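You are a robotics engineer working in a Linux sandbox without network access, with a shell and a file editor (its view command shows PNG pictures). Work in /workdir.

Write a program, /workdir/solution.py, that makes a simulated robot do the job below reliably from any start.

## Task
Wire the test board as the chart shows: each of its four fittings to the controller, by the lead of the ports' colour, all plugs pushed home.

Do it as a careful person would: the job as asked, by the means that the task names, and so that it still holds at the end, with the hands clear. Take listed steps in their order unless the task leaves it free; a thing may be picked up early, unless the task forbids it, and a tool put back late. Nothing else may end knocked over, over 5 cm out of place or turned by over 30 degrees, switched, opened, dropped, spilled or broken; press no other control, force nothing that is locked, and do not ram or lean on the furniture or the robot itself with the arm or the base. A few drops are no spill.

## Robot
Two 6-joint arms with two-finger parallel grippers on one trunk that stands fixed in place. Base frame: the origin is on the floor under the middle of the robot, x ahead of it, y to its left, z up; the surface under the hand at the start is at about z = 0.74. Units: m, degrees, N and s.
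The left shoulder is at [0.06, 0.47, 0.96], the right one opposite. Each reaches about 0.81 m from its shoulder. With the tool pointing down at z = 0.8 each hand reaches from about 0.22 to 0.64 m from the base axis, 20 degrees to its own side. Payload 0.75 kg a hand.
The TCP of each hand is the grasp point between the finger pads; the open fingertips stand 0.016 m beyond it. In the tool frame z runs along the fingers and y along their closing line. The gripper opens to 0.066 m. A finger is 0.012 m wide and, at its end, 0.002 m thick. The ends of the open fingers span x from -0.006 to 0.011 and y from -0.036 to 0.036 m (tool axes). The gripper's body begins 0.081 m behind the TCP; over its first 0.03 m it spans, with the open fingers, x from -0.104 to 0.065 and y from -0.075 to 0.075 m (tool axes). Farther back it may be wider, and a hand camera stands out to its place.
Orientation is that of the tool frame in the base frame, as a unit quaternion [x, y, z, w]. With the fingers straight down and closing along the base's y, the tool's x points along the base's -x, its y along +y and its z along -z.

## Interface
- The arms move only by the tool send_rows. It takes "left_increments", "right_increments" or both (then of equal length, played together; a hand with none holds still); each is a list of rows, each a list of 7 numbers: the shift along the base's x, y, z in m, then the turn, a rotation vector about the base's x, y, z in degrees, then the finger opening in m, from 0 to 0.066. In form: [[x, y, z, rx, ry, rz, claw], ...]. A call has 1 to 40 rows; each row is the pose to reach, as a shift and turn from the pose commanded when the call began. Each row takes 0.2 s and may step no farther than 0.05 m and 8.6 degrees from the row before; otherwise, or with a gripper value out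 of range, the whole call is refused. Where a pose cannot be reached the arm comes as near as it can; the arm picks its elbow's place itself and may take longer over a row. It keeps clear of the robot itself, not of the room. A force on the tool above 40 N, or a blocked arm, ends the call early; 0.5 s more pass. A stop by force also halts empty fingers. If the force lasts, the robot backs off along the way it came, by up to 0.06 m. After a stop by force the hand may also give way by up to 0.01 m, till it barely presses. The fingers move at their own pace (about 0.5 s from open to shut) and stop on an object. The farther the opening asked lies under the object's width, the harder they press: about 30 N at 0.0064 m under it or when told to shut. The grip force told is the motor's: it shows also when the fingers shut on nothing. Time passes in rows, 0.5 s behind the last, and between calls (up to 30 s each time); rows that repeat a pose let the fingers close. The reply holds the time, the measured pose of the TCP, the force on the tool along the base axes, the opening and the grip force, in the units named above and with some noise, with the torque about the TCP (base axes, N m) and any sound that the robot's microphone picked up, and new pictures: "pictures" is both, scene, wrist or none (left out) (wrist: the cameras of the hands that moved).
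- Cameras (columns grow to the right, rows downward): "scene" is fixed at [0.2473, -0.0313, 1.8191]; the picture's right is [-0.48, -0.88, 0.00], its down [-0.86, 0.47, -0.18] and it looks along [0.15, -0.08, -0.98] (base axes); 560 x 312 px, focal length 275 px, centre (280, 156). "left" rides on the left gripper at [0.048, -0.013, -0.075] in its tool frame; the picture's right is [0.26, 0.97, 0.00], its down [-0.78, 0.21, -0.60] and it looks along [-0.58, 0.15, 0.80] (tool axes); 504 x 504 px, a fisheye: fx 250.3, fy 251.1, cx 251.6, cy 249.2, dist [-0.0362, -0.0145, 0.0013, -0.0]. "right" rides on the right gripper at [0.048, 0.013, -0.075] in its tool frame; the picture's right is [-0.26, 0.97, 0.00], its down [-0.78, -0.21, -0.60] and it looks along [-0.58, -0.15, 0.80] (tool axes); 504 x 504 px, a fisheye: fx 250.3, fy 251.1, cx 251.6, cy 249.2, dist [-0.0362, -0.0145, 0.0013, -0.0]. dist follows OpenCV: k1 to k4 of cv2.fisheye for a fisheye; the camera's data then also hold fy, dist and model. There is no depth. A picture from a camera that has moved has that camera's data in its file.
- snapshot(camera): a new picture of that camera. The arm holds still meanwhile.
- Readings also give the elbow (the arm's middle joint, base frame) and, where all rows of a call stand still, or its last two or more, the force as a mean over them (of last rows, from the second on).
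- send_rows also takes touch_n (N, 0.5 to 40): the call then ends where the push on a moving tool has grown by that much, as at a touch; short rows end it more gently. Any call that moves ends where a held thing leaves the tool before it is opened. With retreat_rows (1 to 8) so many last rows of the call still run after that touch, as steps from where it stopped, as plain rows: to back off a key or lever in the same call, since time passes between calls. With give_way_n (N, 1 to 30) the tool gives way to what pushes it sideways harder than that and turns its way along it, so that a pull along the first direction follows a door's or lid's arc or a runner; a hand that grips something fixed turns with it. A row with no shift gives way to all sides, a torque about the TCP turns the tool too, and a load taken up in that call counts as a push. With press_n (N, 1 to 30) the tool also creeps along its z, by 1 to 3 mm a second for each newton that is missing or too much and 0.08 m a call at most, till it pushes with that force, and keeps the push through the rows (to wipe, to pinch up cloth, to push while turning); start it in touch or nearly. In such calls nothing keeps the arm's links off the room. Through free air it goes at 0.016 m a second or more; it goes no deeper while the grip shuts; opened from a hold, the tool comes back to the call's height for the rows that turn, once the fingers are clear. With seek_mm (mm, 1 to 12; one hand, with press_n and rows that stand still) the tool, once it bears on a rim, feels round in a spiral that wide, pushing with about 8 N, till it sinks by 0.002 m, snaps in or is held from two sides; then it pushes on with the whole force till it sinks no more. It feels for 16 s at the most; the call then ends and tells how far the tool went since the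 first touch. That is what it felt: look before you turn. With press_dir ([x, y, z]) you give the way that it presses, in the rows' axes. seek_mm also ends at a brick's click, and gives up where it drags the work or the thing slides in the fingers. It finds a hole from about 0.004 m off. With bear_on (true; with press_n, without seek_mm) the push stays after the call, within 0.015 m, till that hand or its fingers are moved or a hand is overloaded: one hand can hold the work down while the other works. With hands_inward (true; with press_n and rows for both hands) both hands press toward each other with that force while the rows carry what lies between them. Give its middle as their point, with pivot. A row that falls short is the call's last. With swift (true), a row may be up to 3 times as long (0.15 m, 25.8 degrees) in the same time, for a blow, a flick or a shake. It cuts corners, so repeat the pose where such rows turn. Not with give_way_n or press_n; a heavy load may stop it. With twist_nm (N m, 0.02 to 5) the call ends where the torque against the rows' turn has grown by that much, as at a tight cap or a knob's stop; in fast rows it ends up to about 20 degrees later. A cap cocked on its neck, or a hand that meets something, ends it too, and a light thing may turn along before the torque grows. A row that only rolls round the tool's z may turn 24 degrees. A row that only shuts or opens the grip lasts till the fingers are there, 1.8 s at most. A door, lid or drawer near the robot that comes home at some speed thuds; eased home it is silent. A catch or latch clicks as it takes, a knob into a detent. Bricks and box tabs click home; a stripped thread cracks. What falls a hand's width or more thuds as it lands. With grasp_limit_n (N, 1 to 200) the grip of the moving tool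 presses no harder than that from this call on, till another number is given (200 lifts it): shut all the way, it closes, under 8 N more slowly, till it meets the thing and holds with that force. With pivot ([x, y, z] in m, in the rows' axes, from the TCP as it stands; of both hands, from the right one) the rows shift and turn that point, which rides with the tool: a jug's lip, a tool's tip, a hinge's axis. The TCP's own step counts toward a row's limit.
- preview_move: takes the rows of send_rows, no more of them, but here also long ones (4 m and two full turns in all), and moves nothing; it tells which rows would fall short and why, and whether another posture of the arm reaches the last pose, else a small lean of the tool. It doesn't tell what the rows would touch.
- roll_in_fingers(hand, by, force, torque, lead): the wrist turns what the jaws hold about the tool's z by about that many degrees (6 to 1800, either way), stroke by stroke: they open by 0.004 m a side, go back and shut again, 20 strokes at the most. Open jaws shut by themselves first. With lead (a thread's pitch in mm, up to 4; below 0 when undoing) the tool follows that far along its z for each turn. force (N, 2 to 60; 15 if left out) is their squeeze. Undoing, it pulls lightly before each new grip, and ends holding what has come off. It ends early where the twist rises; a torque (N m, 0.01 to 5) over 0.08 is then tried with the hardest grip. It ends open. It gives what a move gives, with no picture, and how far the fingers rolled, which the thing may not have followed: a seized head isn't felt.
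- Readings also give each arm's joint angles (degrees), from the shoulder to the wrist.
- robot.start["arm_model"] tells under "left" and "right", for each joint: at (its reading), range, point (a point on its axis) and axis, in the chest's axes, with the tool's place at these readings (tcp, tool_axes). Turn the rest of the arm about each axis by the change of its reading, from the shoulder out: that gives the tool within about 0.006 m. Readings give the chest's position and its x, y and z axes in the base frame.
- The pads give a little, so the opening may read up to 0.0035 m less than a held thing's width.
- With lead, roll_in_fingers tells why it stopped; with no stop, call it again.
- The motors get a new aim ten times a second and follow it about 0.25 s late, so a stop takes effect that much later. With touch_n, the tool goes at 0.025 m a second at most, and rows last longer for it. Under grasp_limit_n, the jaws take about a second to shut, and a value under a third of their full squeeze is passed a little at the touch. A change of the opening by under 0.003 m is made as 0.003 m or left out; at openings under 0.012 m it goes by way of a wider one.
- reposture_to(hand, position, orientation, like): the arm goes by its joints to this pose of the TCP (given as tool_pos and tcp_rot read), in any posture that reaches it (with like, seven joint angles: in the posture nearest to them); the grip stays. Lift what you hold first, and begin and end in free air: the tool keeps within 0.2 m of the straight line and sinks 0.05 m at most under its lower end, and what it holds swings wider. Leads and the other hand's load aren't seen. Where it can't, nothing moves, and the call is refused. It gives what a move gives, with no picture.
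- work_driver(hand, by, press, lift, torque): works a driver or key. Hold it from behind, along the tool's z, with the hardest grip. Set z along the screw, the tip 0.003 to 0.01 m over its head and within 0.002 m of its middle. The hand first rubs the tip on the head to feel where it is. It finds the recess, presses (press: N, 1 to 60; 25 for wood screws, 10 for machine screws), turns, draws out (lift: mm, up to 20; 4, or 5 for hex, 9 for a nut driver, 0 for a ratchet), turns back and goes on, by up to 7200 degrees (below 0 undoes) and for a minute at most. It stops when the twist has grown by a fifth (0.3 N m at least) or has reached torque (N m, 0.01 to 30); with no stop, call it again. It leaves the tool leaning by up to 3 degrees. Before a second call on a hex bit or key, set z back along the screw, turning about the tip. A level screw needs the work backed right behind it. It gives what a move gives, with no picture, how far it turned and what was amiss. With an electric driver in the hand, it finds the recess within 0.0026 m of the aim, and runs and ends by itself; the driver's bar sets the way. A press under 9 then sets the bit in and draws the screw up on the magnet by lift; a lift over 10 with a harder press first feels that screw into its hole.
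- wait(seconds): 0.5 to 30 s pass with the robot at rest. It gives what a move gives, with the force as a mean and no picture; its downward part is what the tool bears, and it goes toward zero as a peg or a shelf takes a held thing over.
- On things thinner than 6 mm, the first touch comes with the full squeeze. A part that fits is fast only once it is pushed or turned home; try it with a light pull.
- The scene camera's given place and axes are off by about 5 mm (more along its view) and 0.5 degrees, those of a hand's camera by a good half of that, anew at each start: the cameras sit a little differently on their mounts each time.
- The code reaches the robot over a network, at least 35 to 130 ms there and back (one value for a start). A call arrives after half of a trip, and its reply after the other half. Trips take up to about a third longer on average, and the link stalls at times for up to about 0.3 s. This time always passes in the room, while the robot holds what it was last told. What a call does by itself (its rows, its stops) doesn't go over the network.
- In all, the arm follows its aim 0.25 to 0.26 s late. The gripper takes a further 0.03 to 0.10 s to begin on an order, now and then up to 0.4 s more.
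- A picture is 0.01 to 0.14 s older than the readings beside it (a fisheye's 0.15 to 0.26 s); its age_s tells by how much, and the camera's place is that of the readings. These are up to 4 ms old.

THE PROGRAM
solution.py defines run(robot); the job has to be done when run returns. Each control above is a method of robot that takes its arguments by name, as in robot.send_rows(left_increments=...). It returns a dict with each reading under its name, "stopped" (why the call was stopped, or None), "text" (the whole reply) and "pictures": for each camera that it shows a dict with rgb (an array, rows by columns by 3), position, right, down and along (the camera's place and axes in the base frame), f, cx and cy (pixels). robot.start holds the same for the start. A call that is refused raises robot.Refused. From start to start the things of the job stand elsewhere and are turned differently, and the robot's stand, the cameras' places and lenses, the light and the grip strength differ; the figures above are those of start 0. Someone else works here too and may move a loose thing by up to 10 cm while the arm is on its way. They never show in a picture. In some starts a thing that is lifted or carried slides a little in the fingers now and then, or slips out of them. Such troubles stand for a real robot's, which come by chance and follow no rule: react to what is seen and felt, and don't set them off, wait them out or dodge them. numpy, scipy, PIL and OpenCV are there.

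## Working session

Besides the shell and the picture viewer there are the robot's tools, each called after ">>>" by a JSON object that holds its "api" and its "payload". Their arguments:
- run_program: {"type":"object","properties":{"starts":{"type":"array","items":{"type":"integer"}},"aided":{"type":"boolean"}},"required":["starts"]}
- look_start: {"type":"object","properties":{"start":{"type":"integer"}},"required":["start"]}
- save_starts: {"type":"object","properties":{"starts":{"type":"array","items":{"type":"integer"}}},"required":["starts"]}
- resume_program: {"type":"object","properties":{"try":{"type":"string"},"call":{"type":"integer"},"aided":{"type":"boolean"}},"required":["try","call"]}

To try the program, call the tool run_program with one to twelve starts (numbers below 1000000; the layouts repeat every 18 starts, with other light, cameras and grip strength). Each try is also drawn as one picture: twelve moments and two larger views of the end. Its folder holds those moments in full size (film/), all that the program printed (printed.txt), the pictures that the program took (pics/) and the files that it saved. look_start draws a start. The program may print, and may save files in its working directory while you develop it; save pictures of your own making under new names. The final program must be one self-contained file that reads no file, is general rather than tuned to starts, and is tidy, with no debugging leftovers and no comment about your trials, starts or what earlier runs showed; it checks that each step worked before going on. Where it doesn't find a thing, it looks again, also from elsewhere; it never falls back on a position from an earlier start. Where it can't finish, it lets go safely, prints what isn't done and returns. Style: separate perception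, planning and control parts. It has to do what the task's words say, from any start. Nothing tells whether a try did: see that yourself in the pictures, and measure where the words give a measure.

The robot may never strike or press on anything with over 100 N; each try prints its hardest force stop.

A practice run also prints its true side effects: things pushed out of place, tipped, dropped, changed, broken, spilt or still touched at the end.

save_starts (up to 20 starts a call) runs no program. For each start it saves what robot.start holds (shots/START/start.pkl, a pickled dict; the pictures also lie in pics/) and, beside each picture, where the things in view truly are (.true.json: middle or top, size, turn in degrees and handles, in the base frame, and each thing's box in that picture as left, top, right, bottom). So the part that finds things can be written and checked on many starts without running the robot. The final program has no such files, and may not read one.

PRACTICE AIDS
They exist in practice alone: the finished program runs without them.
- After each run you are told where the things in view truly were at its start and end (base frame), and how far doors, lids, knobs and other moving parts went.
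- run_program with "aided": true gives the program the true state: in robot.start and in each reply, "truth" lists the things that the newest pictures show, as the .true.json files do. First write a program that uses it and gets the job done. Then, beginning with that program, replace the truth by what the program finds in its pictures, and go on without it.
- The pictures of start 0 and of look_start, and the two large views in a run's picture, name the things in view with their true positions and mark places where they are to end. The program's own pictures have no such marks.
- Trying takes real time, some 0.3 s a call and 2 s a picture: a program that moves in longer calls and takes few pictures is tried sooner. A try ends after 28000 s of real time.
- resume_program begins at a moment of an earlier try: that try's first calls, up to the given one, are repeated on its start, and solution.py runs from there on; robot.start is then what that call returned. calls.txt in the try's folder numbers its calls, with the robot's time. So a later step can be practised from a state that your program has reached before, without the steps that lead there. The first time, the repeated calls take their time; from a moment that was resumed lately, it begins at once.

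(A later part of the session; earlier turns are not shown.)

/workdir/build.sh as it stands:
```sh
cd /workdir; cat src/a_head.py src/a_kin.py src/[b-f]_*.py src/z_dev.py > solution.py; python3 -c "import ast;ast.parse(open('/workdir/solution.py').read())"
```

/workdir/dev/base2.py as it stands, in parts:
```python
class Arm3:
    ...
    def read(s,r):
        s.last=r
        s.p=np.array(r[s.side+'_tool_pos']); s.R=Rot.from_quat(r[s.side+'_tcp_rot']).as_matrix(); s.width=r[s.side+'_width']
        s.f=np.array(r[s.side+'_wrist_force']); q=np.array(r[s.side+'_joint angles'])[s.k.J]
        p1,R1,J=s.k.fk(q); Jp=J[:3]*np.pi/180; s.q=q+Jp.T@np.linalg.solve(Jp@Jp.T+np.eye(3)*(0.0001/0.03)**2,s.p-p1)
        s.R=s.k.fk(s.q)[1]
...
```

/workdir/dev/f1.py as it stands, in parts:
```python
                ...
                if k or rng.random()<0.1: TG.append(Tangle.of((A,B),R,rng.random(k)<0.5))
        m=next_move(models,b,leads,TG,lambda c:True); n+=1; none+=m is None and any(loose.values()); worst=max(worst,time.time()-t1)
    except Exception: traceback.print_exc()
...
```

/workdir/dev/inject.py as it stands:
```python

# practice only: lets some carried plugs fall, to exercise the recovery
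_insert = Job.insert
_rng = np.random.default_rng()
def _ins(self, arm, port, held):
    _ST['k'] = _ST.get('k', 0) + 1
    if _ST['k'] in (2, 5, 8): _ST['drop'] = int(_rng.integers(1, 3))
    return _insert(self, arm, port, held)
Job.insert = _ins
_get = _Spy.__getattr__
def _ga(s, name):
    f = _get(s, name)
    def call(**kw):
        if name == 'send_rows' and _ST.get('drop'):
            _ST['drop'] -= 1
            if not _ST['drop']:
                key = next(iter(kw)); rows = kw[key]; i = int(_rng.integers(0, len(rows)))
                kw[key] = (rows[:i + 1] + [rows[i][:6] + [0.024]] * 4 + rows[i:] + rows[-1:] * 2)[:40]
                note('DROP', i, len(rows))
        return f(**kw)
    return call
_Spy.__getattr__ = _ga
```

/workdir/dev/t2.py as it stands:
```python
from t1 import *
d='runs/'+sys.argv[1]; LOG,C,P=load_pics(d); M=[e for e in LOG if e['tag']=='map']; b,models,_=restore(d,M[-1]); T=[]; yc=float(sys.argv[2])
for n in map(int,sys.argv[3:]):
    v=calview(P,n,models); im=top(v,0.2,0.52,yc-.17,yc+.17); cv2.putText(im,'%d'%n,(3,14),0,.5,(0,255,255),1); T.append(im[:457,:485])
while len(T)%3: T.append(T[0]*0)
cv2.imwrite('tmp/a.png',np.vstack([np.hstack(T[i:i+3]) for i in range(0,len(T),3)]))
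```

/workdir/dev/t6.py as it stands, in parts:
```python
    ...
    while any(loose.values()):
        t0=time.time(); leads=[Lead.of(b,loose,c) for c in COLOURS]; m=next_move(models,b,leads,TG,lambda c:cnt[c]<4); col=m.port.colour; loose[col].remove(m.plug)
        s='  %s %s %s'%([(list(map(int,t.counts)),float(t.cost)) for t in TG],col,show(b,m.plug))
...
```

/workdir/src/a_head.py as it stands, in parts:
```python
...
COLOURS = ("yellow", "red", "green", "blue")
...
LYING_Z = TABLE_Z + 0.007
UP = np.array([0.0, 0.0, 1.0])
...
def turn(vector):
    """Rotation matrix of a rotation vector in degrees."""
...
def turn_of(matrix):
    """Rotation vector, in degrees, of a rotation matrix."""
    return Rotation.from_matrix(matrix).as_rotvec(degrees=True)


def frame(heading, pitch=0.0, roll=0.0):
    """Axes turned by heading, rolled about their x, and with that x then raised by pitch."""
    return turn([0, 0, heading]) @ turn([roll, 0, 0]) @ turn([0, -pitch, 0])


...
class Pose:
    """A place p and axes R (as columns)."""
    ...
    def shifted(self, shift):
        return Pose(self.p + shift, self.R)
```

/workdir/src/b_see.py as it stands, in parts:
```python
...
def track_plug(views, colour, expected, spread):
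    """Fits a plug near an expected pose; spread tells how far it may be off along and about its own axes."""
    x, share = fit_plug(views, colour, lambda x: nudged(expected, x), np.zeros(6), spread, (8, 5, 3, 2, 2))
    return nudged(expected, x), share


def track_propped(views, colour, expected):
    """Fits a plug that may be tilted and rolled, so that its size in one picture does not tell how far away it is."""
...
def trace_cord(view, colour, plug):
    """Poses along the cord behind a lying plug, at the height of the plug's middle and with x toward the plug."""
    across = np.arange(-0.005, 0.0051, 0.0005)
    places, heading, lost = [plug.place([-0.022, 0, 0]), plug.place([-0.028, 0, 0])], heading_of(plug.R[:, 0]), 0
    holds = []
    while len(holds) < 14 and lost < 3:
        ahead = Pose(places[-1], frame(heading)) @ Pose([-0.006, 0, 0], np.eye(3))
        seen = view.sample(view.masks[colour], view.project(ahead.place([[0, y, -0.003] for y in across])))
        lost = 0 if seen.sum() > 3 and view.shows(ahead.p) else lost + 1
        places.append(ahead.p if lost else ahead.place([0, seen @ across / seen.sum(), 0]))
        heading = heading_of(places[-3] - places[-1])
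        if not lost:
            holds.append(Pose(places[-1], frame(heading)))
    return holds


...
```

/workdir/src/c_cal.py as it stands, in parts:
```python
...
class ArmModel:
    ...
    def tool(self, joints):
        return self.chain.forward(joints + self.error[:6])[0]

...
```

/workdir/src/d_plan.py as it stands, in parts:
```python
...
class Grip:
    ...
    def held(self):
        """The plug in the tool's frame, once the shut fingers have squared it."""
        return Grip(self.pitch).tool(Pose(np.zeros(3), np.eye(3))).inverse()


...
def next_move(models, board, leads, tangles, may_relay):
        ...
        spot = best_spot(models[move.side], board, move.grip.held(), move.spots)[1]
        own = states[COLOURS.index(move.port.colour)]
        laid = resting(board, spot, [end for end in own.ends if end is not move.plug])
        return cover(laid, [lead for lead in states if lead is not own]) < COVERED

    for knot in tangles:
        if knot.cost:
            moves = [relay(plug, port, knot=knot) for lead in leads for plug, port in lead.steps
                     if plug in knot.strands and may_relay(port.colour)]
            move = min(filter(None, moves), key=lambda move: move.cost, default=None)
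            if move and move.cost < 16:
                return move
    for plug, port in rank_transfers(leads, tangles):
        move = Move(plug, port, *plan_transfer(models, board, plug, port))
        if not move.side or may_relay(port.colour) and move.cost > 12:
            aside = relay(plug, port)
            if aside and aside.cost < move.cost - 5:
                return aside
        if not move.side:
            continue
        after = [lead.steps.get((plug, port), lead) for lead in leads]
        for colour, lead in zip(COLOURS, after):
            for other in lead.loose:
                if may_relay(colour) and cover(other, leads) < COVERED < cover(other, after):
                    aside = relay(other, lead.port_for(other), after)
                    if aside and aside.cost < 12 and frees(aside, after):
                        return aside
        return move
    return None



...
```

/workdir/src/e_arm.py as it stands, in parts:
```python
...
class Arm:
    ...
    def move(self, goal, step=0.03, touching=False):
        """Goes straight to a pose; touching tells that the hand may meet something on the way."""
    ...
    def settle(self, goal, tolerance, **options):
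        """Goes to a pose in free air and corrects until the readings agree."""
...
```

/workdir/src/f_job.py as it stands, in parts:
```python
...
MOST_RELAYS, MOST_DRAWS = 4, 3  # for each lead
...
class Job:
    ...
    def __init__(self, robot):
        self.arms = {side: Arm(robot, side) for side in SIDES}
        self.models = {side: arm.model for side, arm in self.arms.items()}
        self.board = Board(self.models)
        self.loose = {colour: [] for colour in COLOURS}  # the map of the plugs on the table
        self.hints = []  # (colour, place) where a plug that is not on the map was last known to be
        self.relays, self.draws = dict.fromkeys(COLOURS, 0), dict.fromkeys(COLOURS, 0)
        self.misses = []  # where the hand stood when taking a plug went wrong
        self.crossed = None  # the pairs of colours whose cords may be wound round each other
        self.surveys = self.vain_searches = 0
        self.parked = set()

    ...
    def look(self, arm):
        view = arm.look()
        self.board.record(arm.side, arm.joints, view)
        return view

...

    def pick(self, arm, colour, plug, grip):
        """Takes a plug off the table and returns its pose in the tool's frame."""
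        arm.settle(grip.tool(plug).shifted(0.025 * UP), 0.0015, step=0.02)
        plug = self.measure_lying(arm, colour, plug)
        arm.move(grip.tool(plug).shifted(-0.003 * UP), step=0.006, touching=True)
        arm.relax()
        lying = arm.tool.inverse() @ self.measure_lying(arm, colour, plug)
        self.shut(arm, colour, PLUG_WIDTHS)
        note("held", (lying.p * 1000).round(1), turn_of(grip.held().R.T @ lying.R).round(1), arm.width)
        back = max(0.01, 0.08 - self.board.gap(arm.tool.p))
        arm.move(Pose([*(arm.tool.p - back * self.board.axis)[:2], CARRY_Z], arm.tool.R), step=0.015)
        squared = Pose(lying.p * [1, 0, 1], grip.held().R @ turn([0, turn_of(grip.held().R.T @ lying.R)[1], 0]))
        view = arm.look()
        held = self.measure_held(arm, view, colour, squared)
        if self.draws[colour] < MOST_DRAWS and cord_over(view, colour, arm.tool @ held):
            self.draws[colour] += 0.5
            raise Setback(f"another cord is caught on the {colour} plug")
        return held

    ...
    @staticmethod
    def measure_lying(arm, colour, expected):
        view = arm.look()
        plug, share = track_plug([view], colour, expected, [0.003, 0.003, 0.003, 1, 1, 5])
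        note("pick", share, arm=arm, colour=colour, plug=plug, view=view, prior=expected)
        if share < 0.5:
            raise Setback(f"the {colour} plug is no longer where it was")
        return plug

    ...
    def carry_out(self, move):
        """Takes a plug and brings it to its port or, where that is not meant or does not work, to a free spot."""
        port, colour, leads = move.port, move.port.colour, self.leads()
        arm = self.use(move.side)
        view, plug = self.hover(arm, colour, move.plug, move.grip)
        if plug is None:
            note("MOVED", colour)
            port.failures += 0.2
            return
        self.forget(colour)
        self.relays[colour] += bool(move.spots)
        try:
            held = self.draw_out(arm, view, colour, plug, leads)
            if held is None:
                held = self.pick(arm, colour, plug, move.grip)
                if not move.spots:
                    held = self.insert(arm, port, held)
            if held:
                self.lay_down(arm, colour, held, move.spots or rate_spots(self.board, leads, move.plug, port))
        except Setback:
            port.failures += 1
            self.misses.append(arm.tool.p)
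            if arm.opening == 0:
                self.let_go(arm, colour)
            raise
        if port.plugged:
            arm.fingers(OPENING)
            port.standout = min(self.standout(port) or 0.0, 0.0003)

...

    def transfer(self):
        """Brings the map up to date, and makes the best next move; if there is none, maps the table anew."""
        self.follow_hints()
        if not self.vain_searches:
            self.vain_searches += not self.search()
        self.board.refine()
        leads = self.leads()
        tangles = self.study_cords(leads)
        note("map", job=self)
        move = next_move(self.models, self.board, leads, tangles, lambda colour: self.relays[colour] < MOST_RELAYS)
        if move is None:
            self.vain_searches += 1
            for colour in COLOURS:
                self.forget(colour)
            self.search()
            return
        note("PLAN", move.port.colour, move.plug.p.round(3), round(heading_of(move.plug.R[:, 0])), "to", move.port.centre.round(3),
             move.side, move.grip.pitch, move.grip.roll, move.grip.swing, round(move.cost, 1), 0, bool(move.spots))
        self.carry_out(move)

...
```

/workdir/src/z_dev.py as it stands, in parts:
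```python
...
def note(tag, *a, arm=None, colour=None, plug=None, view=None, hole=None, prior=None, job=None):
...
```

```bash
cd /workdir; python3 - <<'EOF'
def sub(f,a,b):
    s=open(f).read(); assert s.count(a)==1,(f,a,s.count(a)); open(f,'w').write(s.replace(a,b))
B='src/b_see.py'; J='src/f_job.py'
sub(J,'''    def pick(self, arm, colour, plug, grip):
        """Takes a plug off the table and returns its pose in the tool's frame."""
        arm.settle(grip.tool(plug).shifted(0.025 * UP), 0.0015, step=0.02)
        plug = self.measure_lying(arm, colour, plug)
''','''    def pick(self, arm, view, colour, plug, grip):
        """Takes a plug that a picture shows off the table, and returns its pose in the tool's frame."""
        arm.settle(grip.tool(plug).shifted(0.025 * UP), 0.0015, step=0.02)
        plug = self.measure_lying(arm, colour, plug, view)
''')
sub(J,'''    def measure_lying(arm, colour, expected):
        view = arm.look()
        plug, share = track_plug([view], colour, expected, [0.003, 0.003, 0.003, 1, 1, 5])
''','''    def measure_lying(arm, colour, expected, earlier=None):
        """Where a plug below the fingers lies; an earlier picture from elsewhere helps if it is not flat on the table."""
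        view = arm.look()
        plug, share = track_plug([view], colour, expected, [0.003, 0.003, 0.003, 1, 1, 5])
        if earlier and plug.p[2] > LYING_Z + 0.005:
            plug, share = max((plug, share), track_propped([earlier, view], colour, expected), key=lambda fit: fit[1])
            note("PROPPED", colour, share, plug.p)
''')
sub(J,"held = self.pick(arm, colour, plug, move.grip)","held = self.pick(arm, view, colour, plug, move.grip)")
sub(J,'''        squared = Pose(lying.p * [1, 0, 1], grip.held().R @ turn([0, turn_of(grip.held().R.T @ lying.R)[1], 0]))
''','''        pivot = np.degrees(np.arcsin(lying.R[:, 0] @ grip.held().R[:, 2]))
        squared = Pose(lying.p * [1, 0, 1], grip.held().R @ frame(0, pivot))
''')
sub(J,'''        """Where a plug below the fingers lies; an earlier picture from elsewhere helps if it is not flat on the table."""''','''        """Where a plug lies below the fingers; an earlier picture from elsewhere helps if it is propped up."""''')
sub(B,'''    """Poses along the cord behind a lying plug, at the height of the plug's middle and with x toward the plug."""''','''    """Holds along the cord behind a lying plug: poses as of a plug on the table there, with x toward the real one."""''')
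sub(B,"            holds.append(Pose(places[-1], frame(heading)))","            holds.append(Pose([*places[-1][:2], LYING_Z], frame(heading)))")
EOF
python3 dev/s.py 026 58 | head -7; python3 dev/t2.py 026_start58 0.0 $(awk '$2=="HINT"&&$4=="green"&&$5==0{print $1}' runs/026_start58/notes.txt | head -4 | tr '\n' ' ') 25; grep -h "^28 pick\|^[0-9]* ring" runs/026_start58/notes.txt | head -12; python3 - <<'EOF'
import pickle,numpy as np
np.set_printoptions(precision=3,suppress=True,linewidth=200)
LOG,C=pickle.load(open('/workdir/runs/026_start58/log.pkl','rb'))
M=[e for e in LOG if e['tag']=='map']
for e in (M[0],M[-1]): print(e['errors'],e['heading'],e['ports'][0][1],e['ports'][-1][1])
EOF
```

```text
026_start58 495 
  22 g432,28,35>-16 r30 c3~ LAY@34([0.396, -0.016, 0.747] -0.071) h? h 
  44 g419,10,25>-15 r30 c3~ LAY@57([0.396, -0.015, 0.747] -0.0) h? h 
  67 g422,8,22>-15 r30 c3~ LAY@78([0.396, -0.015, 0.747] 0.007) h? h 
  88 g420,4,20>-15 r30 c3~ LAY@99([0.396, -0.015, 0.747] 0.01) h? h 
  109 r472,109,27>35 l30 c0 +12 r:0.4 
  144 y405,215,-7>86 l15 c1 DROP@157(1 9) SETBACK@163(yellow plug slipped out of fingers) h 
28 pick 1.0 true [0.419, 0.029, 0.747] yaw 35.0 tilt 90 est-true [15.6 -1.5  2. ]
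126 ring 0.7222 [ 0.3  0.3 -0.3] 
184 ring 0.8333 [0.7 0.1 0.3] 
223 ring 0.7639 [0.2 0.6 0.5] 
281 ring 0.7361 [-0.2 -0.1  0.7] 
315 ring 0.8056 [-0.4 -0.   1.2] 
368 ring 0.7083 [0.  0.5 0.5] 
402 ring 0.5 [ 0.5  0.1 -0.1] 
459 ring 0.6528 [-0.6 -1.   0.8] 
{'left': array([-0.219,  0.067, -0.091,  0.324, -2.671, -1.448,  0.001,  0.   ,  0.004, -0.145, -0.021, -0.011]), 'right': array([ 0.243, -0.274, -0.7  , -0.441, -2.897,  1.567, -0.002,  0.   , -0.001, -0.218, -0.157, -0.08 ])} -0.0709793587782488 [0.506 0.31  0.779] [ 0.505 -0.29   0.779]
{'left': array([-0.255, -0.143,  0.073,  0.384, -2.623, -1.317,  0.001, -0.   ,  0.004, -0.061,  0.05 ,  0.042]), 'right': array([ 0.661,  0.046, -0.075, -1.132, -3.651,  2.623, -0.   ,  0.004, -0.003, -0.511, -0.148, -0.081])} 0.1630987688102024 [0.504 0.312 0.78 ] [ 0.506 -0.289  0.78 ]
```

View /workdir/tmp/a.png

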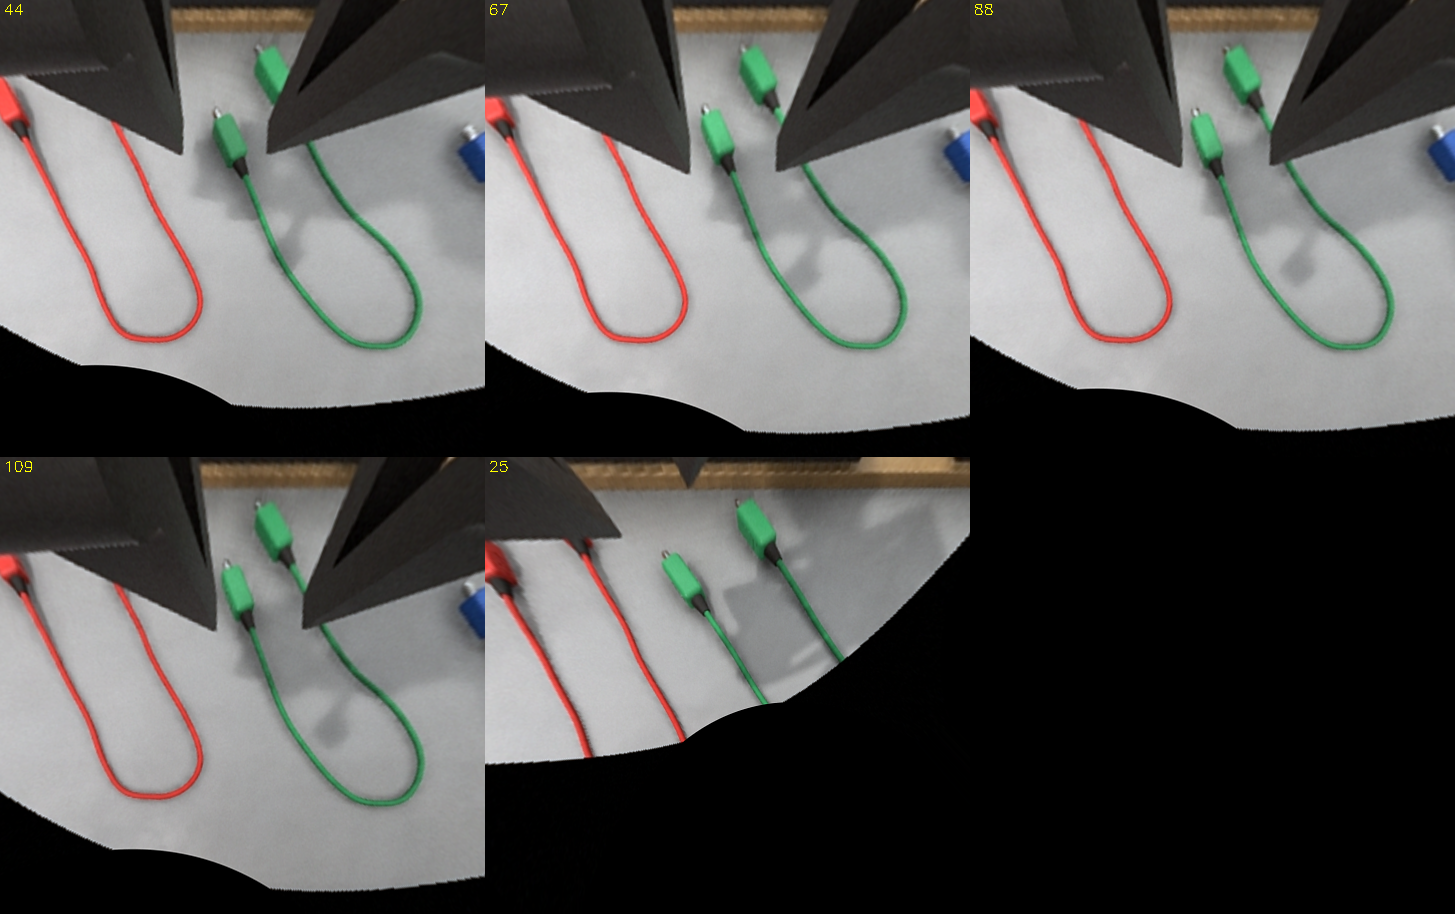

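```bash
cd /workdir; python3 - <<'EOF'
def sub(f,a,b):
    s=open(f).read(); assert s.count(a)==1,(f,a,s.count(a)); open(f,'w').write(s.replace(a,b))
P='src/d_plan.py'; J='src/f_job.py'
sub(P,"if plug in knot.strands and may_relay(port.colour)]","if plug in knot.strands and may_relay(port.colour, plug)]")
sub(P,"if not move.side or may_relay(port.colour) and","if not move.side or may_relay(port.colour, plug) and")
sub(P,"if may_relay(colour) and cover","if may_relay(colour, other) and cover")
sub(J,"        self.relays, self.draws = dict.fromkeys(COLOURS, 0), dict.fromkeys(COLOURS, 0)\n","        self.relays = {colour: [] for colour in COLOURS}  # the places from which plugs were moved aside\n        self.draws = dict.fromkeys(COLOURS, 0)  # how often plugs were drawn out by their cords\n")
sub(J,"        self.relays[colour] += bool(move.spots)\n","        if move.spots:\n            self.relays[colour].append(plug.p)\n")
sub(J,"tangles, lambda colour: self.relays[colour] < MOST_RELAYS)","tangles, self.may_relay)")
sub(J,"    def transfer(self):\n",'''    def may_relay(self, colour, plug):
        """Whether moving a plug aside is still worth a try; it is not where its cord has sprung it back."""
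        places = self.relays[colour]
        return len(places) < MOST_RELAYS and all(np.linalg.norm(place - plug.p) > 0.015 for place in places)

    def transfer(self):
''')
EOF
sed -i 's/lambda c:True/lambda c,p:True/' dev/f1.py; sed -i 's/lambda c:cnt/lambda c,p:cnt/' dev/t6.py
awk '$1>=112 && $1<=150' runs/026_start53/notes.txt | grep -v "settle\|near" | cut -c1-150; python3 dev/c.py 026_start53 126 133; cat > dev/p3.py <<'EOF'
import sys,glob,pickle,numpy as np,collections
F=collections.Counter(); D=[]; FX=[]
for run in sys.argv[1:]:
  for d in glob.glob(f'/workdir/runs/{run}*'):
    LOG,C=pickle.load(open(d+'/log.pkl','rb'))
    for e in LOG:
        if e['tag']=='push':
            F[(e['a'][2],'snap' in e['a'][1],bool(e['a'][3]))]+=1
print(sorted(F.items()))
EOF
python3 dev/p3.py 020 021 023 024 025 026
```

```text
114 inhand 0.8657 [ 0.9  0.1 -2.2] [  0.  -23.5   0.1] true [0.49, 0.36, 0.776] yaw 0.0 tilt 111 est-true [ 0.2 -1.9  0.8]
114 ring 0.7639 [-0.5 -0.4  0.9] 
119 before [-2.5  0.3 -0.3] true [0.517, 0.36, 0.779] yaw 1.0 tilt 88 est-true [ 1.4 -1.8  0.5]
120 step 0 [-0.2 -0.2 -0. ] 
121 step 0 [0.9 0.2 0.6] 
122 step 3 [2.6 0.3 0.3] 
123 step 3 [2.9 0.3 0.2] 
124 step 6 [4.4 0.1 0.4] 
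125 step 6 [4.5 0.2 0.4] 
126 step 9 [5.4 0.2 0.4] 
127 step 12 [7.9 0.4 0.5] 
128 step 12 [7.9 0.4 0.4] 
129 step 15 [8.1 0.2 0.4] 
130 step 18 [7.7 0.3 0.6] 
130 push [7.7 0.3 0.6]  21 stopped in row 3 (left hand): the force on the tool passed its limit at 40 N (the readings are from after the stop); the co
133 inhand 0.7794 [ 0.2  0.  -0.2] [ 0.  0. -0.] true [0.489, 0.361, 0.777] yaw 0.0 tilt 89 est-true [ 1.3 -0.9  1. ]
133 ring 0.7778 [-0.7 -0.   1.7] 
138 before [-1.9 -0.1 -0.8] true [0.517, 0.36, 0.781] yaw 0.0 tilt 89 est-true [ 1.9 -1.6  0.8]
139 step 0 [-0.4 -0.3  0.2] 
140 step 0 [ 0.9 -0.6 -0.1] 
141 step 0 [ 1.1 -0.3 -1.3] 
142 step 3 [ 2.4 -0.2 -1.2] 
143 step 3 [ 2.6 -0.1 -1.1] 
144 step 6 [ 3.4 -0.  -1.3] 
145 step 9 [ 4.7 -0.1 -1.3] 
146 step 9 [ 4.9 -0.1 -1.4] 
147 step 12 [ 5.6 -0.2 -1.4] 
148 step 15 [ 6.3 -0.1 -1.5] 
149 step 18 [ 9.2 -0.  -1.5] 
149 push [ 9.2 -0.  -1.5] snap 18 None true [0.528, 0.36, 0.78] yaw -1.0 tilt 87 est-true [ 2.  -1.3  0.9]
126 l 3 [4. 2. 2.] [-0. -1.  0.] -> [0.5289, 0.3567, 0.7941] [ 18.  41.  80. -11.  64.  21.] f [-22.   4.   6.] 0.0129 204.5  
127 l 3 [5. 2. 2.] [-0. -1.  0.] -> [0.5313, 0.3571, 0.7941] [ 18.  41.  80. -11.  64.  21.] f [-19.   2.   4.] 0.0129 205.7  
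128 l 3 [2. 0. 0.] [0. 0. 0.] -> [0.5314, 0.3571, 0.794] [ 18.  41.  80. -11.  64.  21.] f [-29.   4.   6.] 0.0129 206.9  
129 l 3 [4. 2. 3.] [-0. -1.  0.] -> [0.5316, 0.3572, 0.7941] [ 18.  42.  80. -11.  64.  20.] f [-33.   5.   7.] 0.0129 208.2  
130 l 3 [4. 2. 3.] [-0. -1.  0.] -> [0.5313, 0.3573, 0.7944] [ 18.  42.  80. -11.  64.  20.] f [ 3. -0.  2.] 0.0129 209.5  stopped in row 3 (left hand): the force 
131 l 4 [0. 0. 0.] [0. 0. 0.] -> [0.5313, 0.3573, 0.7944] [ 18.  42.  80. -11.  64.  20.] f [1. 0. 3.] 0.0129 210.9  
132 l 9 [-40.  -2.   2.] [-1. -1.  0.] -> [0.4924, 0.3585, 0.792] [ 19.  35.  92. -11.  58.  23.] f [ 9. -2. -4.] 0.0129 213.3  
133 snap
[((9, True, False), 7), ((12, True, False), 120), ((15, False, False), 1), ((15, True, False), 164), ((18, True, False), 12), ((21, False, True), 1), ((24, False, True), 1), ((24, True, True), 1)]
```

```bash
cd /workdir; sh build.sh; cat dev/inject.py >> solution.py
```

```text
(no output)
```

>>> {"api": "run_program", "payload": {"starts": [59,56,62,64,69,70,65,68], "aided": true}}

```text
start 59: the program ran to its end; ended at 735 s after 483 calls; force stops 0; side effects: none; picture: runs/027_start59/film.png
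truly, at the start (base frame, m): red lead middle [0.321, -0.08, 0.743]; red plug middle [0.433, -0.04, 0.747], turned -85.0 degrees; red plug middle [0.438, -0.1, 0.747], turned -85.0 degrees; yellow lead middle [0.337, 0.141, 0.743]; yellow plug middle [0.452, 0.111, 0.747], turned -119.0 degrees; yellow plug middle [0.423, 0.059, 0.747], turned -119.0 degrees; blue lead middle [0.332, -0.313, 0.743]; blue plug middle [0.439, -0.364, 0.747], turned -101.0 degrees; blue plug middle [0.45, -0.305, 0.747], turned -101.0 degrees; green lead middle [0.322, -0.228, 0.743]; green plug middle [0.44, -0.236, 0.747], turned -79.0 degrees; green plug middle [0.429, -0.178, 0.747], turned -79.0 degrees
truly, at the end (base frame, m): red lead middle [0.391, 0.072, 0.767]; red plug middle [0.479, 0.21, 0.779], turned -90.0 degrees; red plug middle [0.479, -0.065, 0.779], turned -90.0 degrees; yellow lead middle [0.368, 0.043, 0.759]; yellow plug middle [0.479, 0.1, 0.779], turned -90.0 degrees; yellow plug middle [0.479, -0.015, 0.779], turned -90.0 degrees; blue lead middle [0.368, -0.223, 0.759]; blue plug middle [0.479, -0.28, 0.778], turned -90.0 degrees; blue plug middle [0.479, -0.165, 0.779], turned -90.0 degrees; green lead middle [0.392, -0.252, 0.764]; green plug middle [0.479, -0.39, 0.779], turned -90.0 degrees; green plug middle [0.479, -0.115, 0.779], turned -90.0 degrees; brown box lid flap middle [0.375, 0.483, 0.741], turned to 0.0 degrees (shut 90.0, open 0.0); brown box lid middle [0.375, 0.585, 0.741], turned to 0.0 degrees (shut 90.0, open 0.0); brown box left lid wing middle [0.486, 0.581, 0.741], turned to 0.0 degrees (shut 90.0, open 0.0); brown box left back ear middle [0.496, 0.691, 0.741], turned to 0.0 degrees (shut 90.0, open 0.0)
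truly, parts that move: brown box lid flap turns from 90 (shut) to 0 (open) degrees: 0 at the start, 0 to 0 on the way, 0 at the end; brown box lid turns from 90 (shut) to 0 (open) degrees: 0 at the start, 0 to 0 on the way, 0 at the end; brown box right lid wing turns from 90 (shut) to 0 (open) degrees: 0 at the start, 0 to 0 on the way, 0 at the end; brown box left lid wing turns from 90 (shut) to 0 (open) degrees: 0 at the start, 0 to 0 on the way, 0 at the end; brown box left back ear turns from 90 (shut) to 0 (open) degrees: 0 at the start, 0 to 0 on the way, 0 at the end; brown box back wall turns from 90 (shut) to 0 (open) degrees: -0 at the start, -0 to -0 on the way, -0 at the end

start 56: the program ran to its end; ended at 881 s after 556 calls; force stops 0; side effects: none; picture: runs/027_start56/film.png
truly, at the start (base frame, m): red lead middle [0.334, 0.115, 0.743]; red plug middle [0.449, 0.086, 0.747], turned -119.0 degrees; red plug middle [0.421, 0.033, 0.747], turned -119.0 degrees; yellow lead middle [0.389, 0.281, 0.743]; yellow plug middle [0.502, 0.243, 0.747], turned -123.0 degrees; yellow plug middle [0.469, 0.193, 0.747], turned -123.0 degrees; blue lead middle [0.395, -0.283, 0.743]; blue plug middle [0.511, -0.307, 0.747], turned -87.0 degrees; blue plug middle [0.508, -0.248, 0.747], turned -87.0 degrees; green lead middle [0.381, -0.07, 0.743]; green plug middle [0.499, -0.086, 0.747], turned -83.0 degrees; green plug middle [0.492, -0.027, 0.747], turned -83.0 degrees
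truly, at the end (base frame, m): red lead middle [0.441, 0.122, 0.763]; red plug middle [0.528, 0.26, 0.779], turned -89.0 degrees; red plug middle [0.529, -0.015, 0.778], turned -90.0 degrees; yellow lead middle [0.418, 0.094, 0.759]; yellow plug middle [0.529, 0.15, 0.779], turned -90.0 degrees; yellow plug middle [0.529, 0.035, 0.779], turned -90.0 degrees; blue lead middle [0.43, -0.165, 0.758]; blue plug middle [0.529, -0.115, 0.779], turned -90.0 degrees; blue plug middle [0.529, -0.23, 0.778], turned -90.0 degrees; green lead middle [0.442, -0.201, 0.765]; green plug middle [0.529, -0.34, 0.779], turned -91.0 degrees; green plug middle [0.529, -0.065, 0.779], turned -90.0 degrees; brown box lid flap middle [0.425, 0.533, 0.741], turned to 0.0 degrees (shut 90.0, open 0.0); brown box right lid wing middle [0.314, 0.631, 0.741], turned to 0.0 degrees (shut 90.0, open 0.0); brown box lid middle [0.425, 0.634, 0.741], turned to 0.0 degrees (shut 90.0, open 0.0); brown box left lid wing middle [0.536, 0.631, 0.741], turned to 0.0 degrees (shut 90.0, open 0.0)
truly, parts that move: brown box lid flap turns from 90 (shut) to 0 (open) degrees: 0 at the start, 0 to 0 on the way, 0 at the end; brown box right lid wing turns from 90 (shut) to 0 (open) degrees: 0 at the start, 0 to 0 on the way, 0 at the end; brown box lid turns from 90 (shut) to 0 (open) degrees: 0 at the start, 0 to 0 on the way, 0 at the end; brown box right back ear turns from 90 (shut) to 0 (open) degrees: 0 at the start, 0 to 0 on the way, 0 at the end; brown box left lid wing turns from 90 (shut) to 0 (open) degrees: 0 at the start, 0 to 0 on the way, 0 at the end; brown box back wall turns from 90 (shut) to 0 (open) degrees: -0 at the start, -0 to -0 on the way, -0 at the end

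start 62: the program ran to its end; ended at 976 s after 654 calls; force stops 0; side effects: none; picture: runs/027_start62/film.png
truly, at the start (base frame, m): red lead middle [0.292, -0.03, 0.744]; red plug middle [0.366, 0.063, 0.747], turned -55.0 degrees; red plug middle [0.402, 0.014, 0.747], turned -54.0 degrees; yellow lead middle [0.342, 0.233, 0.743]; yellow plug middle [0.413, 0.329, 0.747], turned -51.0 degrees; yellow plug middle [0.45, 0.282, 0.747], turned -51.0 degrees; blue lead middle [0.296, -0.182, 0.743]; blue plug middle [0.412, -0.208, 0.747], turned -88.0 degrees; blue plug middle [0.41, -0.148, 0.747], turned -88.0 degrees; green lead middle [0.275, -0.058, 0.746]; green plug middle [0.381, -0.105, 0.747], turned -98.0 degrees; green plug middle [0.395, -0.049, 0.747], turned -95.0 degrees
truly, at the end (base frame, m): red lead middle [0.393, 0.176, 0.762]; red plug middle [0.479, 0.31, 0.779], turned -90.0 degrees; red plug middle [0.479, 0.035, 0.779], turned -90.0 degrees; yellow lead middle [0.388, 0.193, 0.772]; yellow plug middle [0.479, 0.201, 0.779], turned -92.0 degrees; yellow plug middle [0.479, 0.085, 0.779], turned -90.0 degrees; blue lead middle [0.368, -0.121, 0.758]; blue plug middle [0.479, -0.18, 0.779], turned -90.0 degrees; blue plug middle [0.479, -0.065, 0.779], turned -90.0 degrees; green lead middle [0.395, -0.15, 0.759]; green plug middle [0.479, -0.29, 0.779], turned -90.0 degrees; green plug middle [0.479, -0.015, 0.779], turned -89.0 degrees; brown box lid flap middle [0.375, 0.583, 0.741], turned to 0.0 degrees (shut 90.0, open 0.0); brown box lid middle [0.375, 0.684, 0.741], turned to 0.0 degrees (shut 90.0, open 0.0); brown box left lid wing middle [0.486, 0.681, 0.741], turned to 0.0 degrees (shut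 90.0, open 0.0)
truly, parts that move: brown box lid flap turns from 90 (shut) to 0 (open) degrees: 0 at the start, 0 to 0 on the way, 0 at the end; brown box lid turns from 90 (shut) to 0 (open) degrees: 0 at the start, 0 to 0 on the way, 0 at the end; brown box right lid wing turns from 90 (shut) to 0 (open) degrees: 0 at the start, 0 to 0 on the way, 0 at the end; brown box left lid wing turns from 90 (shut) to 0 (open) degrees: 0 at the start, 0 to 0 on the way, 0 at the end

start 64: the program ran to its end; ended at 1434 s after 748 calls; force stops 0; side effects: none; picture: runs/027_start64/film.png
truly, at the start (base frame, m): red lead middle [0.342, -0.026, 0.745]; red plug middle [0.419, 0.069, 0.747], turned -53.0 degrees; red plug middle [0.449, 0.016, 0.747], turned -52.0 degrees; yellow lead middle [0.283, 0.259, 0.743]; yellow plug middle [0.399, 0.284, 0.747], turned -93.0 degrees; yellow plug middle [0.397, 0.224, 0.747], turned -93.0 degrees; blue lead middle [0.325, -0.139, 0.743]; blue plug middle [0.414, -0.217, 0.747], turned -118.0 degrees; blue plug middle [0.442, -0.164, 0.747], turned -118.0 degrees; green lead middle [0.311, -0.048, 0.744]; green plug middle [0.424, -0.086, 0.747], turned -96.0 degrees; green plug middle [0.427, -0.028, 0.747], turned -92.0 degrees
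truly, at the end (base frame, m): red lead middle [0.394, 0.163, 0.765]; red plug middle [0.479, 0.035, 0.778], turned 91.0 degrees; red plug middle [0.479, 0.31, 0.779], turned 91.0 degrees; yellow lead middle [0.368, 0.145, 0.757]; yellow plug middle [0.479, 0.2, 0.779], turned -90.0 degrees; yellow plug middle [0.479, 0.085, 0.779], turned -90.0 degrees; blue lead middle [0.368, -0.121, 0.758]; blue plug middle [0.479, -0.18, 0.778], turned -90.0 degrees; blue plug middle [0.479, -0.065, 0.778], turned -90.0 degrees; green lead middle [0.394, -0.132, 0.768]; green plug middle [0.479, -0.289, 0.779], turned -93.0 degrees; green plug middle [0.406, 0.066, 0.756], turned -30.0 degrees; brown box lid flap middle [0.375, 0.583, 0.741], turned to 0.0 degrees (shut 90.0, open 0.0); brown box right lid wing middle [0.264, 0.681, 0.741], turned to 0.0 degrees (shut 90.0, open 0.0); brown box lid middle [0.375, 0.685, 0.741], turned to 0.0 degrees (shut 90.0, open 0.0); brown box left lid wing middle [0.486, 0.681, 0.741], turned to 0.0 degrees (shut 90.0, open 0.0)
truly, parts that move: brown box lid flap turns from 90 (shut) to 0 (open) degrees: 0 at the start, 0 to 0 on the way, 0 at the end; brown box lid turns from 90 (shut) to 0 (open) degrees: 0 at the start, 0 to 0 on the way, 0 at the end; brown box right lid wing turns from 90 (shut) to 0 (open) degrees: 0 at the start, 0 to 0 on the way, 0 at the end; brown box left lid wing turns from 90 (shut) to 0 (open) degrees: 0 at the start, 0 to 0 on the way, 0 at the end; brown box back wall turns from 90 (shut) to 0 (open) degrees: -0 at the start, -0 to -0 on the way, -0 at the end
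Not done: the green lead is plugged in at 1 of its 2 ends.
The last setback: the blue plug slipped out of the fingers.

start 69: the program ran to its end; ended at 803 s after 452 calls; force stops 0; side effects: none; picture: runs/027_start69/film.png
truly, at the start (base frame, m): red lead middle [0.372, 0.054, 0.743]; red plug middle [0.456, 0.138, 0.747], turned -65.0 degrees; red plug middle [0.485, 0.084, 0.747], turned -55.0 degrees; yellow lead middle [0.261, 0.185, 0.743]; yellow plug middle [0.356, 0.256, 0.747], turned -68.0 degrees; yellow plug middle [0.379, 0.201, 0.747], turned -68.0 degrees; blue lead middle [0.347, -0.057, 0.744]; blue plug middle [0.424, -0.149, 0.747], turned -123.0 degrees; blue plug middle [0.458, -0.098, 0.747], turned -125.0 degrees; green lead middle [0.294, 0.032, 0.745]; green plug middle [0.409, -0.02, 0.747], turned -99.0 degrees; green plug middle [0.404, 0.06, 0.747], turned -102.0 degrees
truly, at the end (base frame, m): red lead middle [0.419, 0.299, 0.754]; red plug middle [0.529, 0.36, 0.778], turned 90.0 degrees; red plug middle [0.464, 0.167, 0.747], turned 35.0 degrees; yellow lead middle [0.411, 0.128, 0.756]; yellow plug middle [0.529, 0.135, 0.778], turned -90.0 degrees; yellow plug middle [0.405, 0.274, 0.747], turned -167.0 degrees; blue lead middle [0.395, -0.06, 0.753]; blue plug middle [0.471, -0.164, 0.747], turned -111.0 degrees; blue plug middle [0.529, -0.015, 0.779], turned -90.0 degrees; green lead middle [0.403, 0.037, 0.752]; green plug middle [0.494, -0.02, 0.747], turned -100.0 degrees; green plug middle [0.529, 0.035, 0.779], turned -90.0 degrees; brown box lid flap middle [0.425, 0.633, 0.741], turned to 0.0 degrees (shut 90.0, open 0.0); brown box right lid wing middle [0.314, 0.731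, 0.741], turned to 0.0 degrees (shut 90.0, open 0.0); brown box lid middle [0.425, 0.734, 0.741], turned to 0.0 degrees (shut 90.0, open 0.0)
truly, parts that move: brown box lid flap turns from 90 (shut) to 0 (open) degrees: 0 at the start, 0 to 0 on the way, 0 at the end; brown box right lid wing turns from 90 (shut) to 0 (open) degrees: 0 at the start, 0 to 0 on the way, 0 at the end; brown box lid turns from 90 (shut) to 0 (open) degrees: 0 at the start, 0 to 0 on the way, 0 at the end; brown box left lid wing turns from 90 (shut) to 0 (open) degrees: 0 at the start, 0 to 0 on the way, 0 at the end
Not done: the yellow lead is plugged in at 1 of its 2 ends.
Not done: the red lead is plugged in at 1 of its 2 ends.
Not done: the green lead is plugged in at 1 of its 2 ends.
Not done: the blue lead is plugged in at 1 of its 2 ends.
The last setback: the left hand does not reach [ 0.462 -0.062  0.97 ].

start 70: the program ran to its end; ended at 1153 s after 689 calls; force stops 0; side effects: none; picture: runs/027_start70/film.png
truly, at the start (base frame, m): red lead middle [0.336, 0.248, 0.744]; red plug middle [0.451, 0.228, 0.747], turned -112.0 degrees; red plug middle [0.43, 0.172, 0.747], turned -116.0 degrees; yellow lead middle [0.315, 0.338, 0.744]; yellow plug middle [0.4, 0.423, 0.747], turned -58.0 degrees; yellow plug middle [0.428, 0.371, 0.747], turned -62.0 degrees; blue lead middle [0.329, -0.098, 0.743]; blue plug middle [0.409, -0.186, 0.747], turned -123.0 degrees; blue plug middle [0.442, -0.136, 0.747], turned -123.0 degrees; green lead middle [0.33, 0.036, 0.743]; green plug middle [0.448, 0.031, 0.747], turned -78.0 degrees; green plug middle [0.436, 0.09, 0.747], turned -78.0 degrees; wiring chart middle [0.722, 0.183, 0.873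], turned -87.0 degrees
truly, at the end (base frame, m): red lead middle [0.327, 0.154, 0.754]; red plug middle [0.362, 0.258, 0.75], turned -80.0 degrees; red plug middle [0.479, 0.135, 0.779], turned -90.0 degrees; yellow lead middle [0.368, 0.243, 0.759]; yellow plug middle [0.479, 0.3, 0.779], turned -89.0 degrees; yellow plug middle [0.479, 0.185, 0.778], turned -90.0 degrees; blue lead middle [0.368, -0.023, 0.759]; blue plug middle [0.479, -0.08, 0.779], turned -90.0 degrees; blue plug middle [0.479, 0.035, 0.779], turned -90.0 degrees; green lead middle [0.392, -0.052, 0.765]; green plug middle [0.479, -0.19, 0.779], turned -90.0 degrees; green plug middle [0.479, 0.085, 0.779], turned -90.0 degrees; brown box lid flap middle [0.375, 0.683, 0.741], turned to 0.0 degrees (shut 90.0, open 0.0); brown box right lid wing middle [0.264, 0.781, 0.741], turned to 0.0 degrees (shut 90.0, open 0.0); brown box lid middle [0.375, 0.784, 0.741], turned to 0.0 degrees (shut 90.0, open 0.0)
truly, parts that move: brown box lid flap turns from 90 (shut) to 0 (open) degrees: 0 at the start, 0 to 0 on the way, 0 at the end; brown box right lid wing turns from 90 (shut) to 0 (open) degrees: 0 at the start, 0 to 0 on the way, 0 at the end; brown box lid turns from 90 (shut) to 0 (open) degrees: 0 at the start, 0 to 0 on the way, 0 at the end; brown box left lid wing turns from 90 (shut) to 0 (open) degrees: 0 at the start, 0 to 0 on the way, 0 at the end
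Not done: the red lead is plugged in at 1 of its 2 ends.
The last setback: the fingers shut to 0.0181 m, which is not the red lead.

start 65: the program ran to its end; ended at 701 s after 486 calls; force stops 0; side effects: none; picture: runs/027_start65/film.png
truly, at the start (base frame, m): red lead middle [0.306, 0.139, 0.743]; red plug middle [0.425, 0.148, 0.747], turned -101.0 degrees; red plug middle [0.414, 0.089, 0.747], turned -101.0 degrees; yellow lead middle [0.266, 0.265, 0.743]; yellow plug middle [0.383, 0.246, 0.747], turned -114.0 degrees; yellow plug middle [0.359, 0.191, 0.747], turned -114.0 degrees; blue lead middle [0.348, -0.212, 0.743]; blue plug middle [0.464, -0.242, 0.747], turned -90.0 degrees; blue plug middle [0.463, -0.182, 0.747], turned -90.0 degrees; green lead middle [0.334, -0.125, 0.743]; green plug middle [0.45, -0.099, 0.747], turned -63.0 degrees; green plug middle [0.422, -0.046, 0.747], turned -63.0 degrees
truly, at the end (base frame, m): red lead middle [0.391, 0.171, 0.766]; red plug middle [0.479, 0.31, 0.779], turned -90.0 degrees; red plug middle [0.479, 0.035, 0.779], turned -90.0 degrees; yellow lead middle [0.368, 0.143, 0.758]; yellow plug middle [0.479, 0.2, 0.779], turned -90.0 degrees; yellow plug middle [0.479, 0.085, 0.779], turned -90.0 degrees; blue lead middle [0.368, -0.123, 0.759]; blue plug middle [0.479, -0.18, 0.779], turned -90.0 degrees; blue plug middle [0.479, -0.065, 0.779], turned -90.0 degrees; green lead middle [0.392, -0.151, 0.764]; green plug middle [0.479, -0.29, 0.778], turned -90.0 degrees; green plug middle [0.479, -0.015, 0.779], turned -90.0 degrees; brown box lid flap middle [0.375, 0.583, 0.741], turned to 0.0 degrees (shut 90.0, open 0.0); brown box right lid wing middle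 [0.264, 0.681, 0.741], turned to 0.0 degrees (shut 90.0, open 0.0); brown box lid middle [0.375, 0.684, 0.741], turned to 0.0 degrees (shut 90.0, open 0.0); brown box left lid wing middle [0.486, 0.681, 0.741], turned to 0.0 degrees (shut 90.0, open 0.0)
truly, parts that move: brown box lid flap turns from 90 (shut) to 0 (open) degrees: 0 at the start, 0 to 0 on the way, 0 at the end; brown box lid turns from 90 (shut) to 0 (open) degrees: 0 at the start, 0 to 0 on the way, 0 at the end; brown box right lid wing turns from 90 (shut) to 0 (open) degrees: 0 at the start, 0 to 0 on the way, 0 at the end; brown box left lid wing turns from 90 (shut) to 0 (open) degrees: 0 at the start, 0 to 0 on the way, 0 at the end; brown box right back ear turns from 90 (shut) to 0 (open) degrees: 0 at the start, 0 to 0 on the way, 0 at the end

start 68: the program ran to its end; ended at 635 s after 441 calls; force stops 0; side effects: none; picture: runs/027_start68/film.png
truly, at the start (base frame, m): red lead middle [0.317, 0.062, 0.743]; red plug middle [0.436, 0.054, 0.747], turned -109.0 degrees; red plug middle [0.417, -0.003, 0.747], turned -109.0 degrees; yellow lead middle [0.331, 0.159, 0.743]; yellow plug middle [0.446, 0.189, 0.747], turned -90.0 degrees; yellow plug middle [0.446, 0.129, 0.747], turned -90.0 degrees; blue lead middle [0.345, -0.238, 0.743]; blue plug middle [0.463, -0.249, 0.747], turned -81.0 degrees; blue plug middle [0.453, -0.19, 0.747], turned -81.0 degrees; green lead middle [0.344, -0.138, 0.743]; green plug middle [0.461, -0.154, 0.747], turned -83.0 degrees; green plug middle [0.454, -0.094, 0.747], turned -83.0 degrees
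truly, at the end (base frame, m): red lead middle [0.391, 0.173, 0.766]; red plug middle [0.479, 0.31, 0.779], turned -90.0 degrees; red plug middle [0.479, 0.035, 0.779], turned -90.0 degrees; yellow lead middle [0.368, 0.144, 0.758]; yellow plug middle [0.479, 0.2, 0.779], turned -90.0 degrees; yellow plug middle [0.479, 0.085, 0.779], turned -90.0 degrees; blue lead middle [0.368, -0.124, 0.758]; blue plug middle [0.479, -0.18, 0.778], turned -90.0 degrees; blue plug middle [0.479, -0.065, 0.779], turned -89.0 degrees; green lead middle [0.392, -0.151, 0.764]; green plug middle [0.479, -0.29, 0.779], turned -90.0 degrees; green plug middle [0.479, -0.015, 0.778], turned -90.0 degrees; brown box lid flap middle [0.375, 0.583, 0.741], turned to 0.0 degrees (shut 90.0, open 0.0); brown box lid middle [0.375, 0.685, 0.741], turned to 0.0 degrees (shut 90.0, open 0.0); brown box left lid wing middle [0.486, 0.681, 0.741], turned to 0.0 degrees (shut 90.0, open 0.0)
truly, parts that move: brown box lid flap turns from 90 (shut) to 0 (open) degrees: 0 at the start, 0 to 0 on the way, 0 at the end; brown box lid turns from 90 (shut) to 0 (open) degrees: 0 at the start, 0 to 0 on the way, 0 at the end; brown box right lid wing turns from 90 (shut) to 0 (open) degrees: 0 at the start, 0 to 0 on the way, 0 at the end; brown box left lid wing turns from 90 (shut) to 0 (open) degrees: 0 at the start, 0 to 0 on the way, 0 at the end
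```

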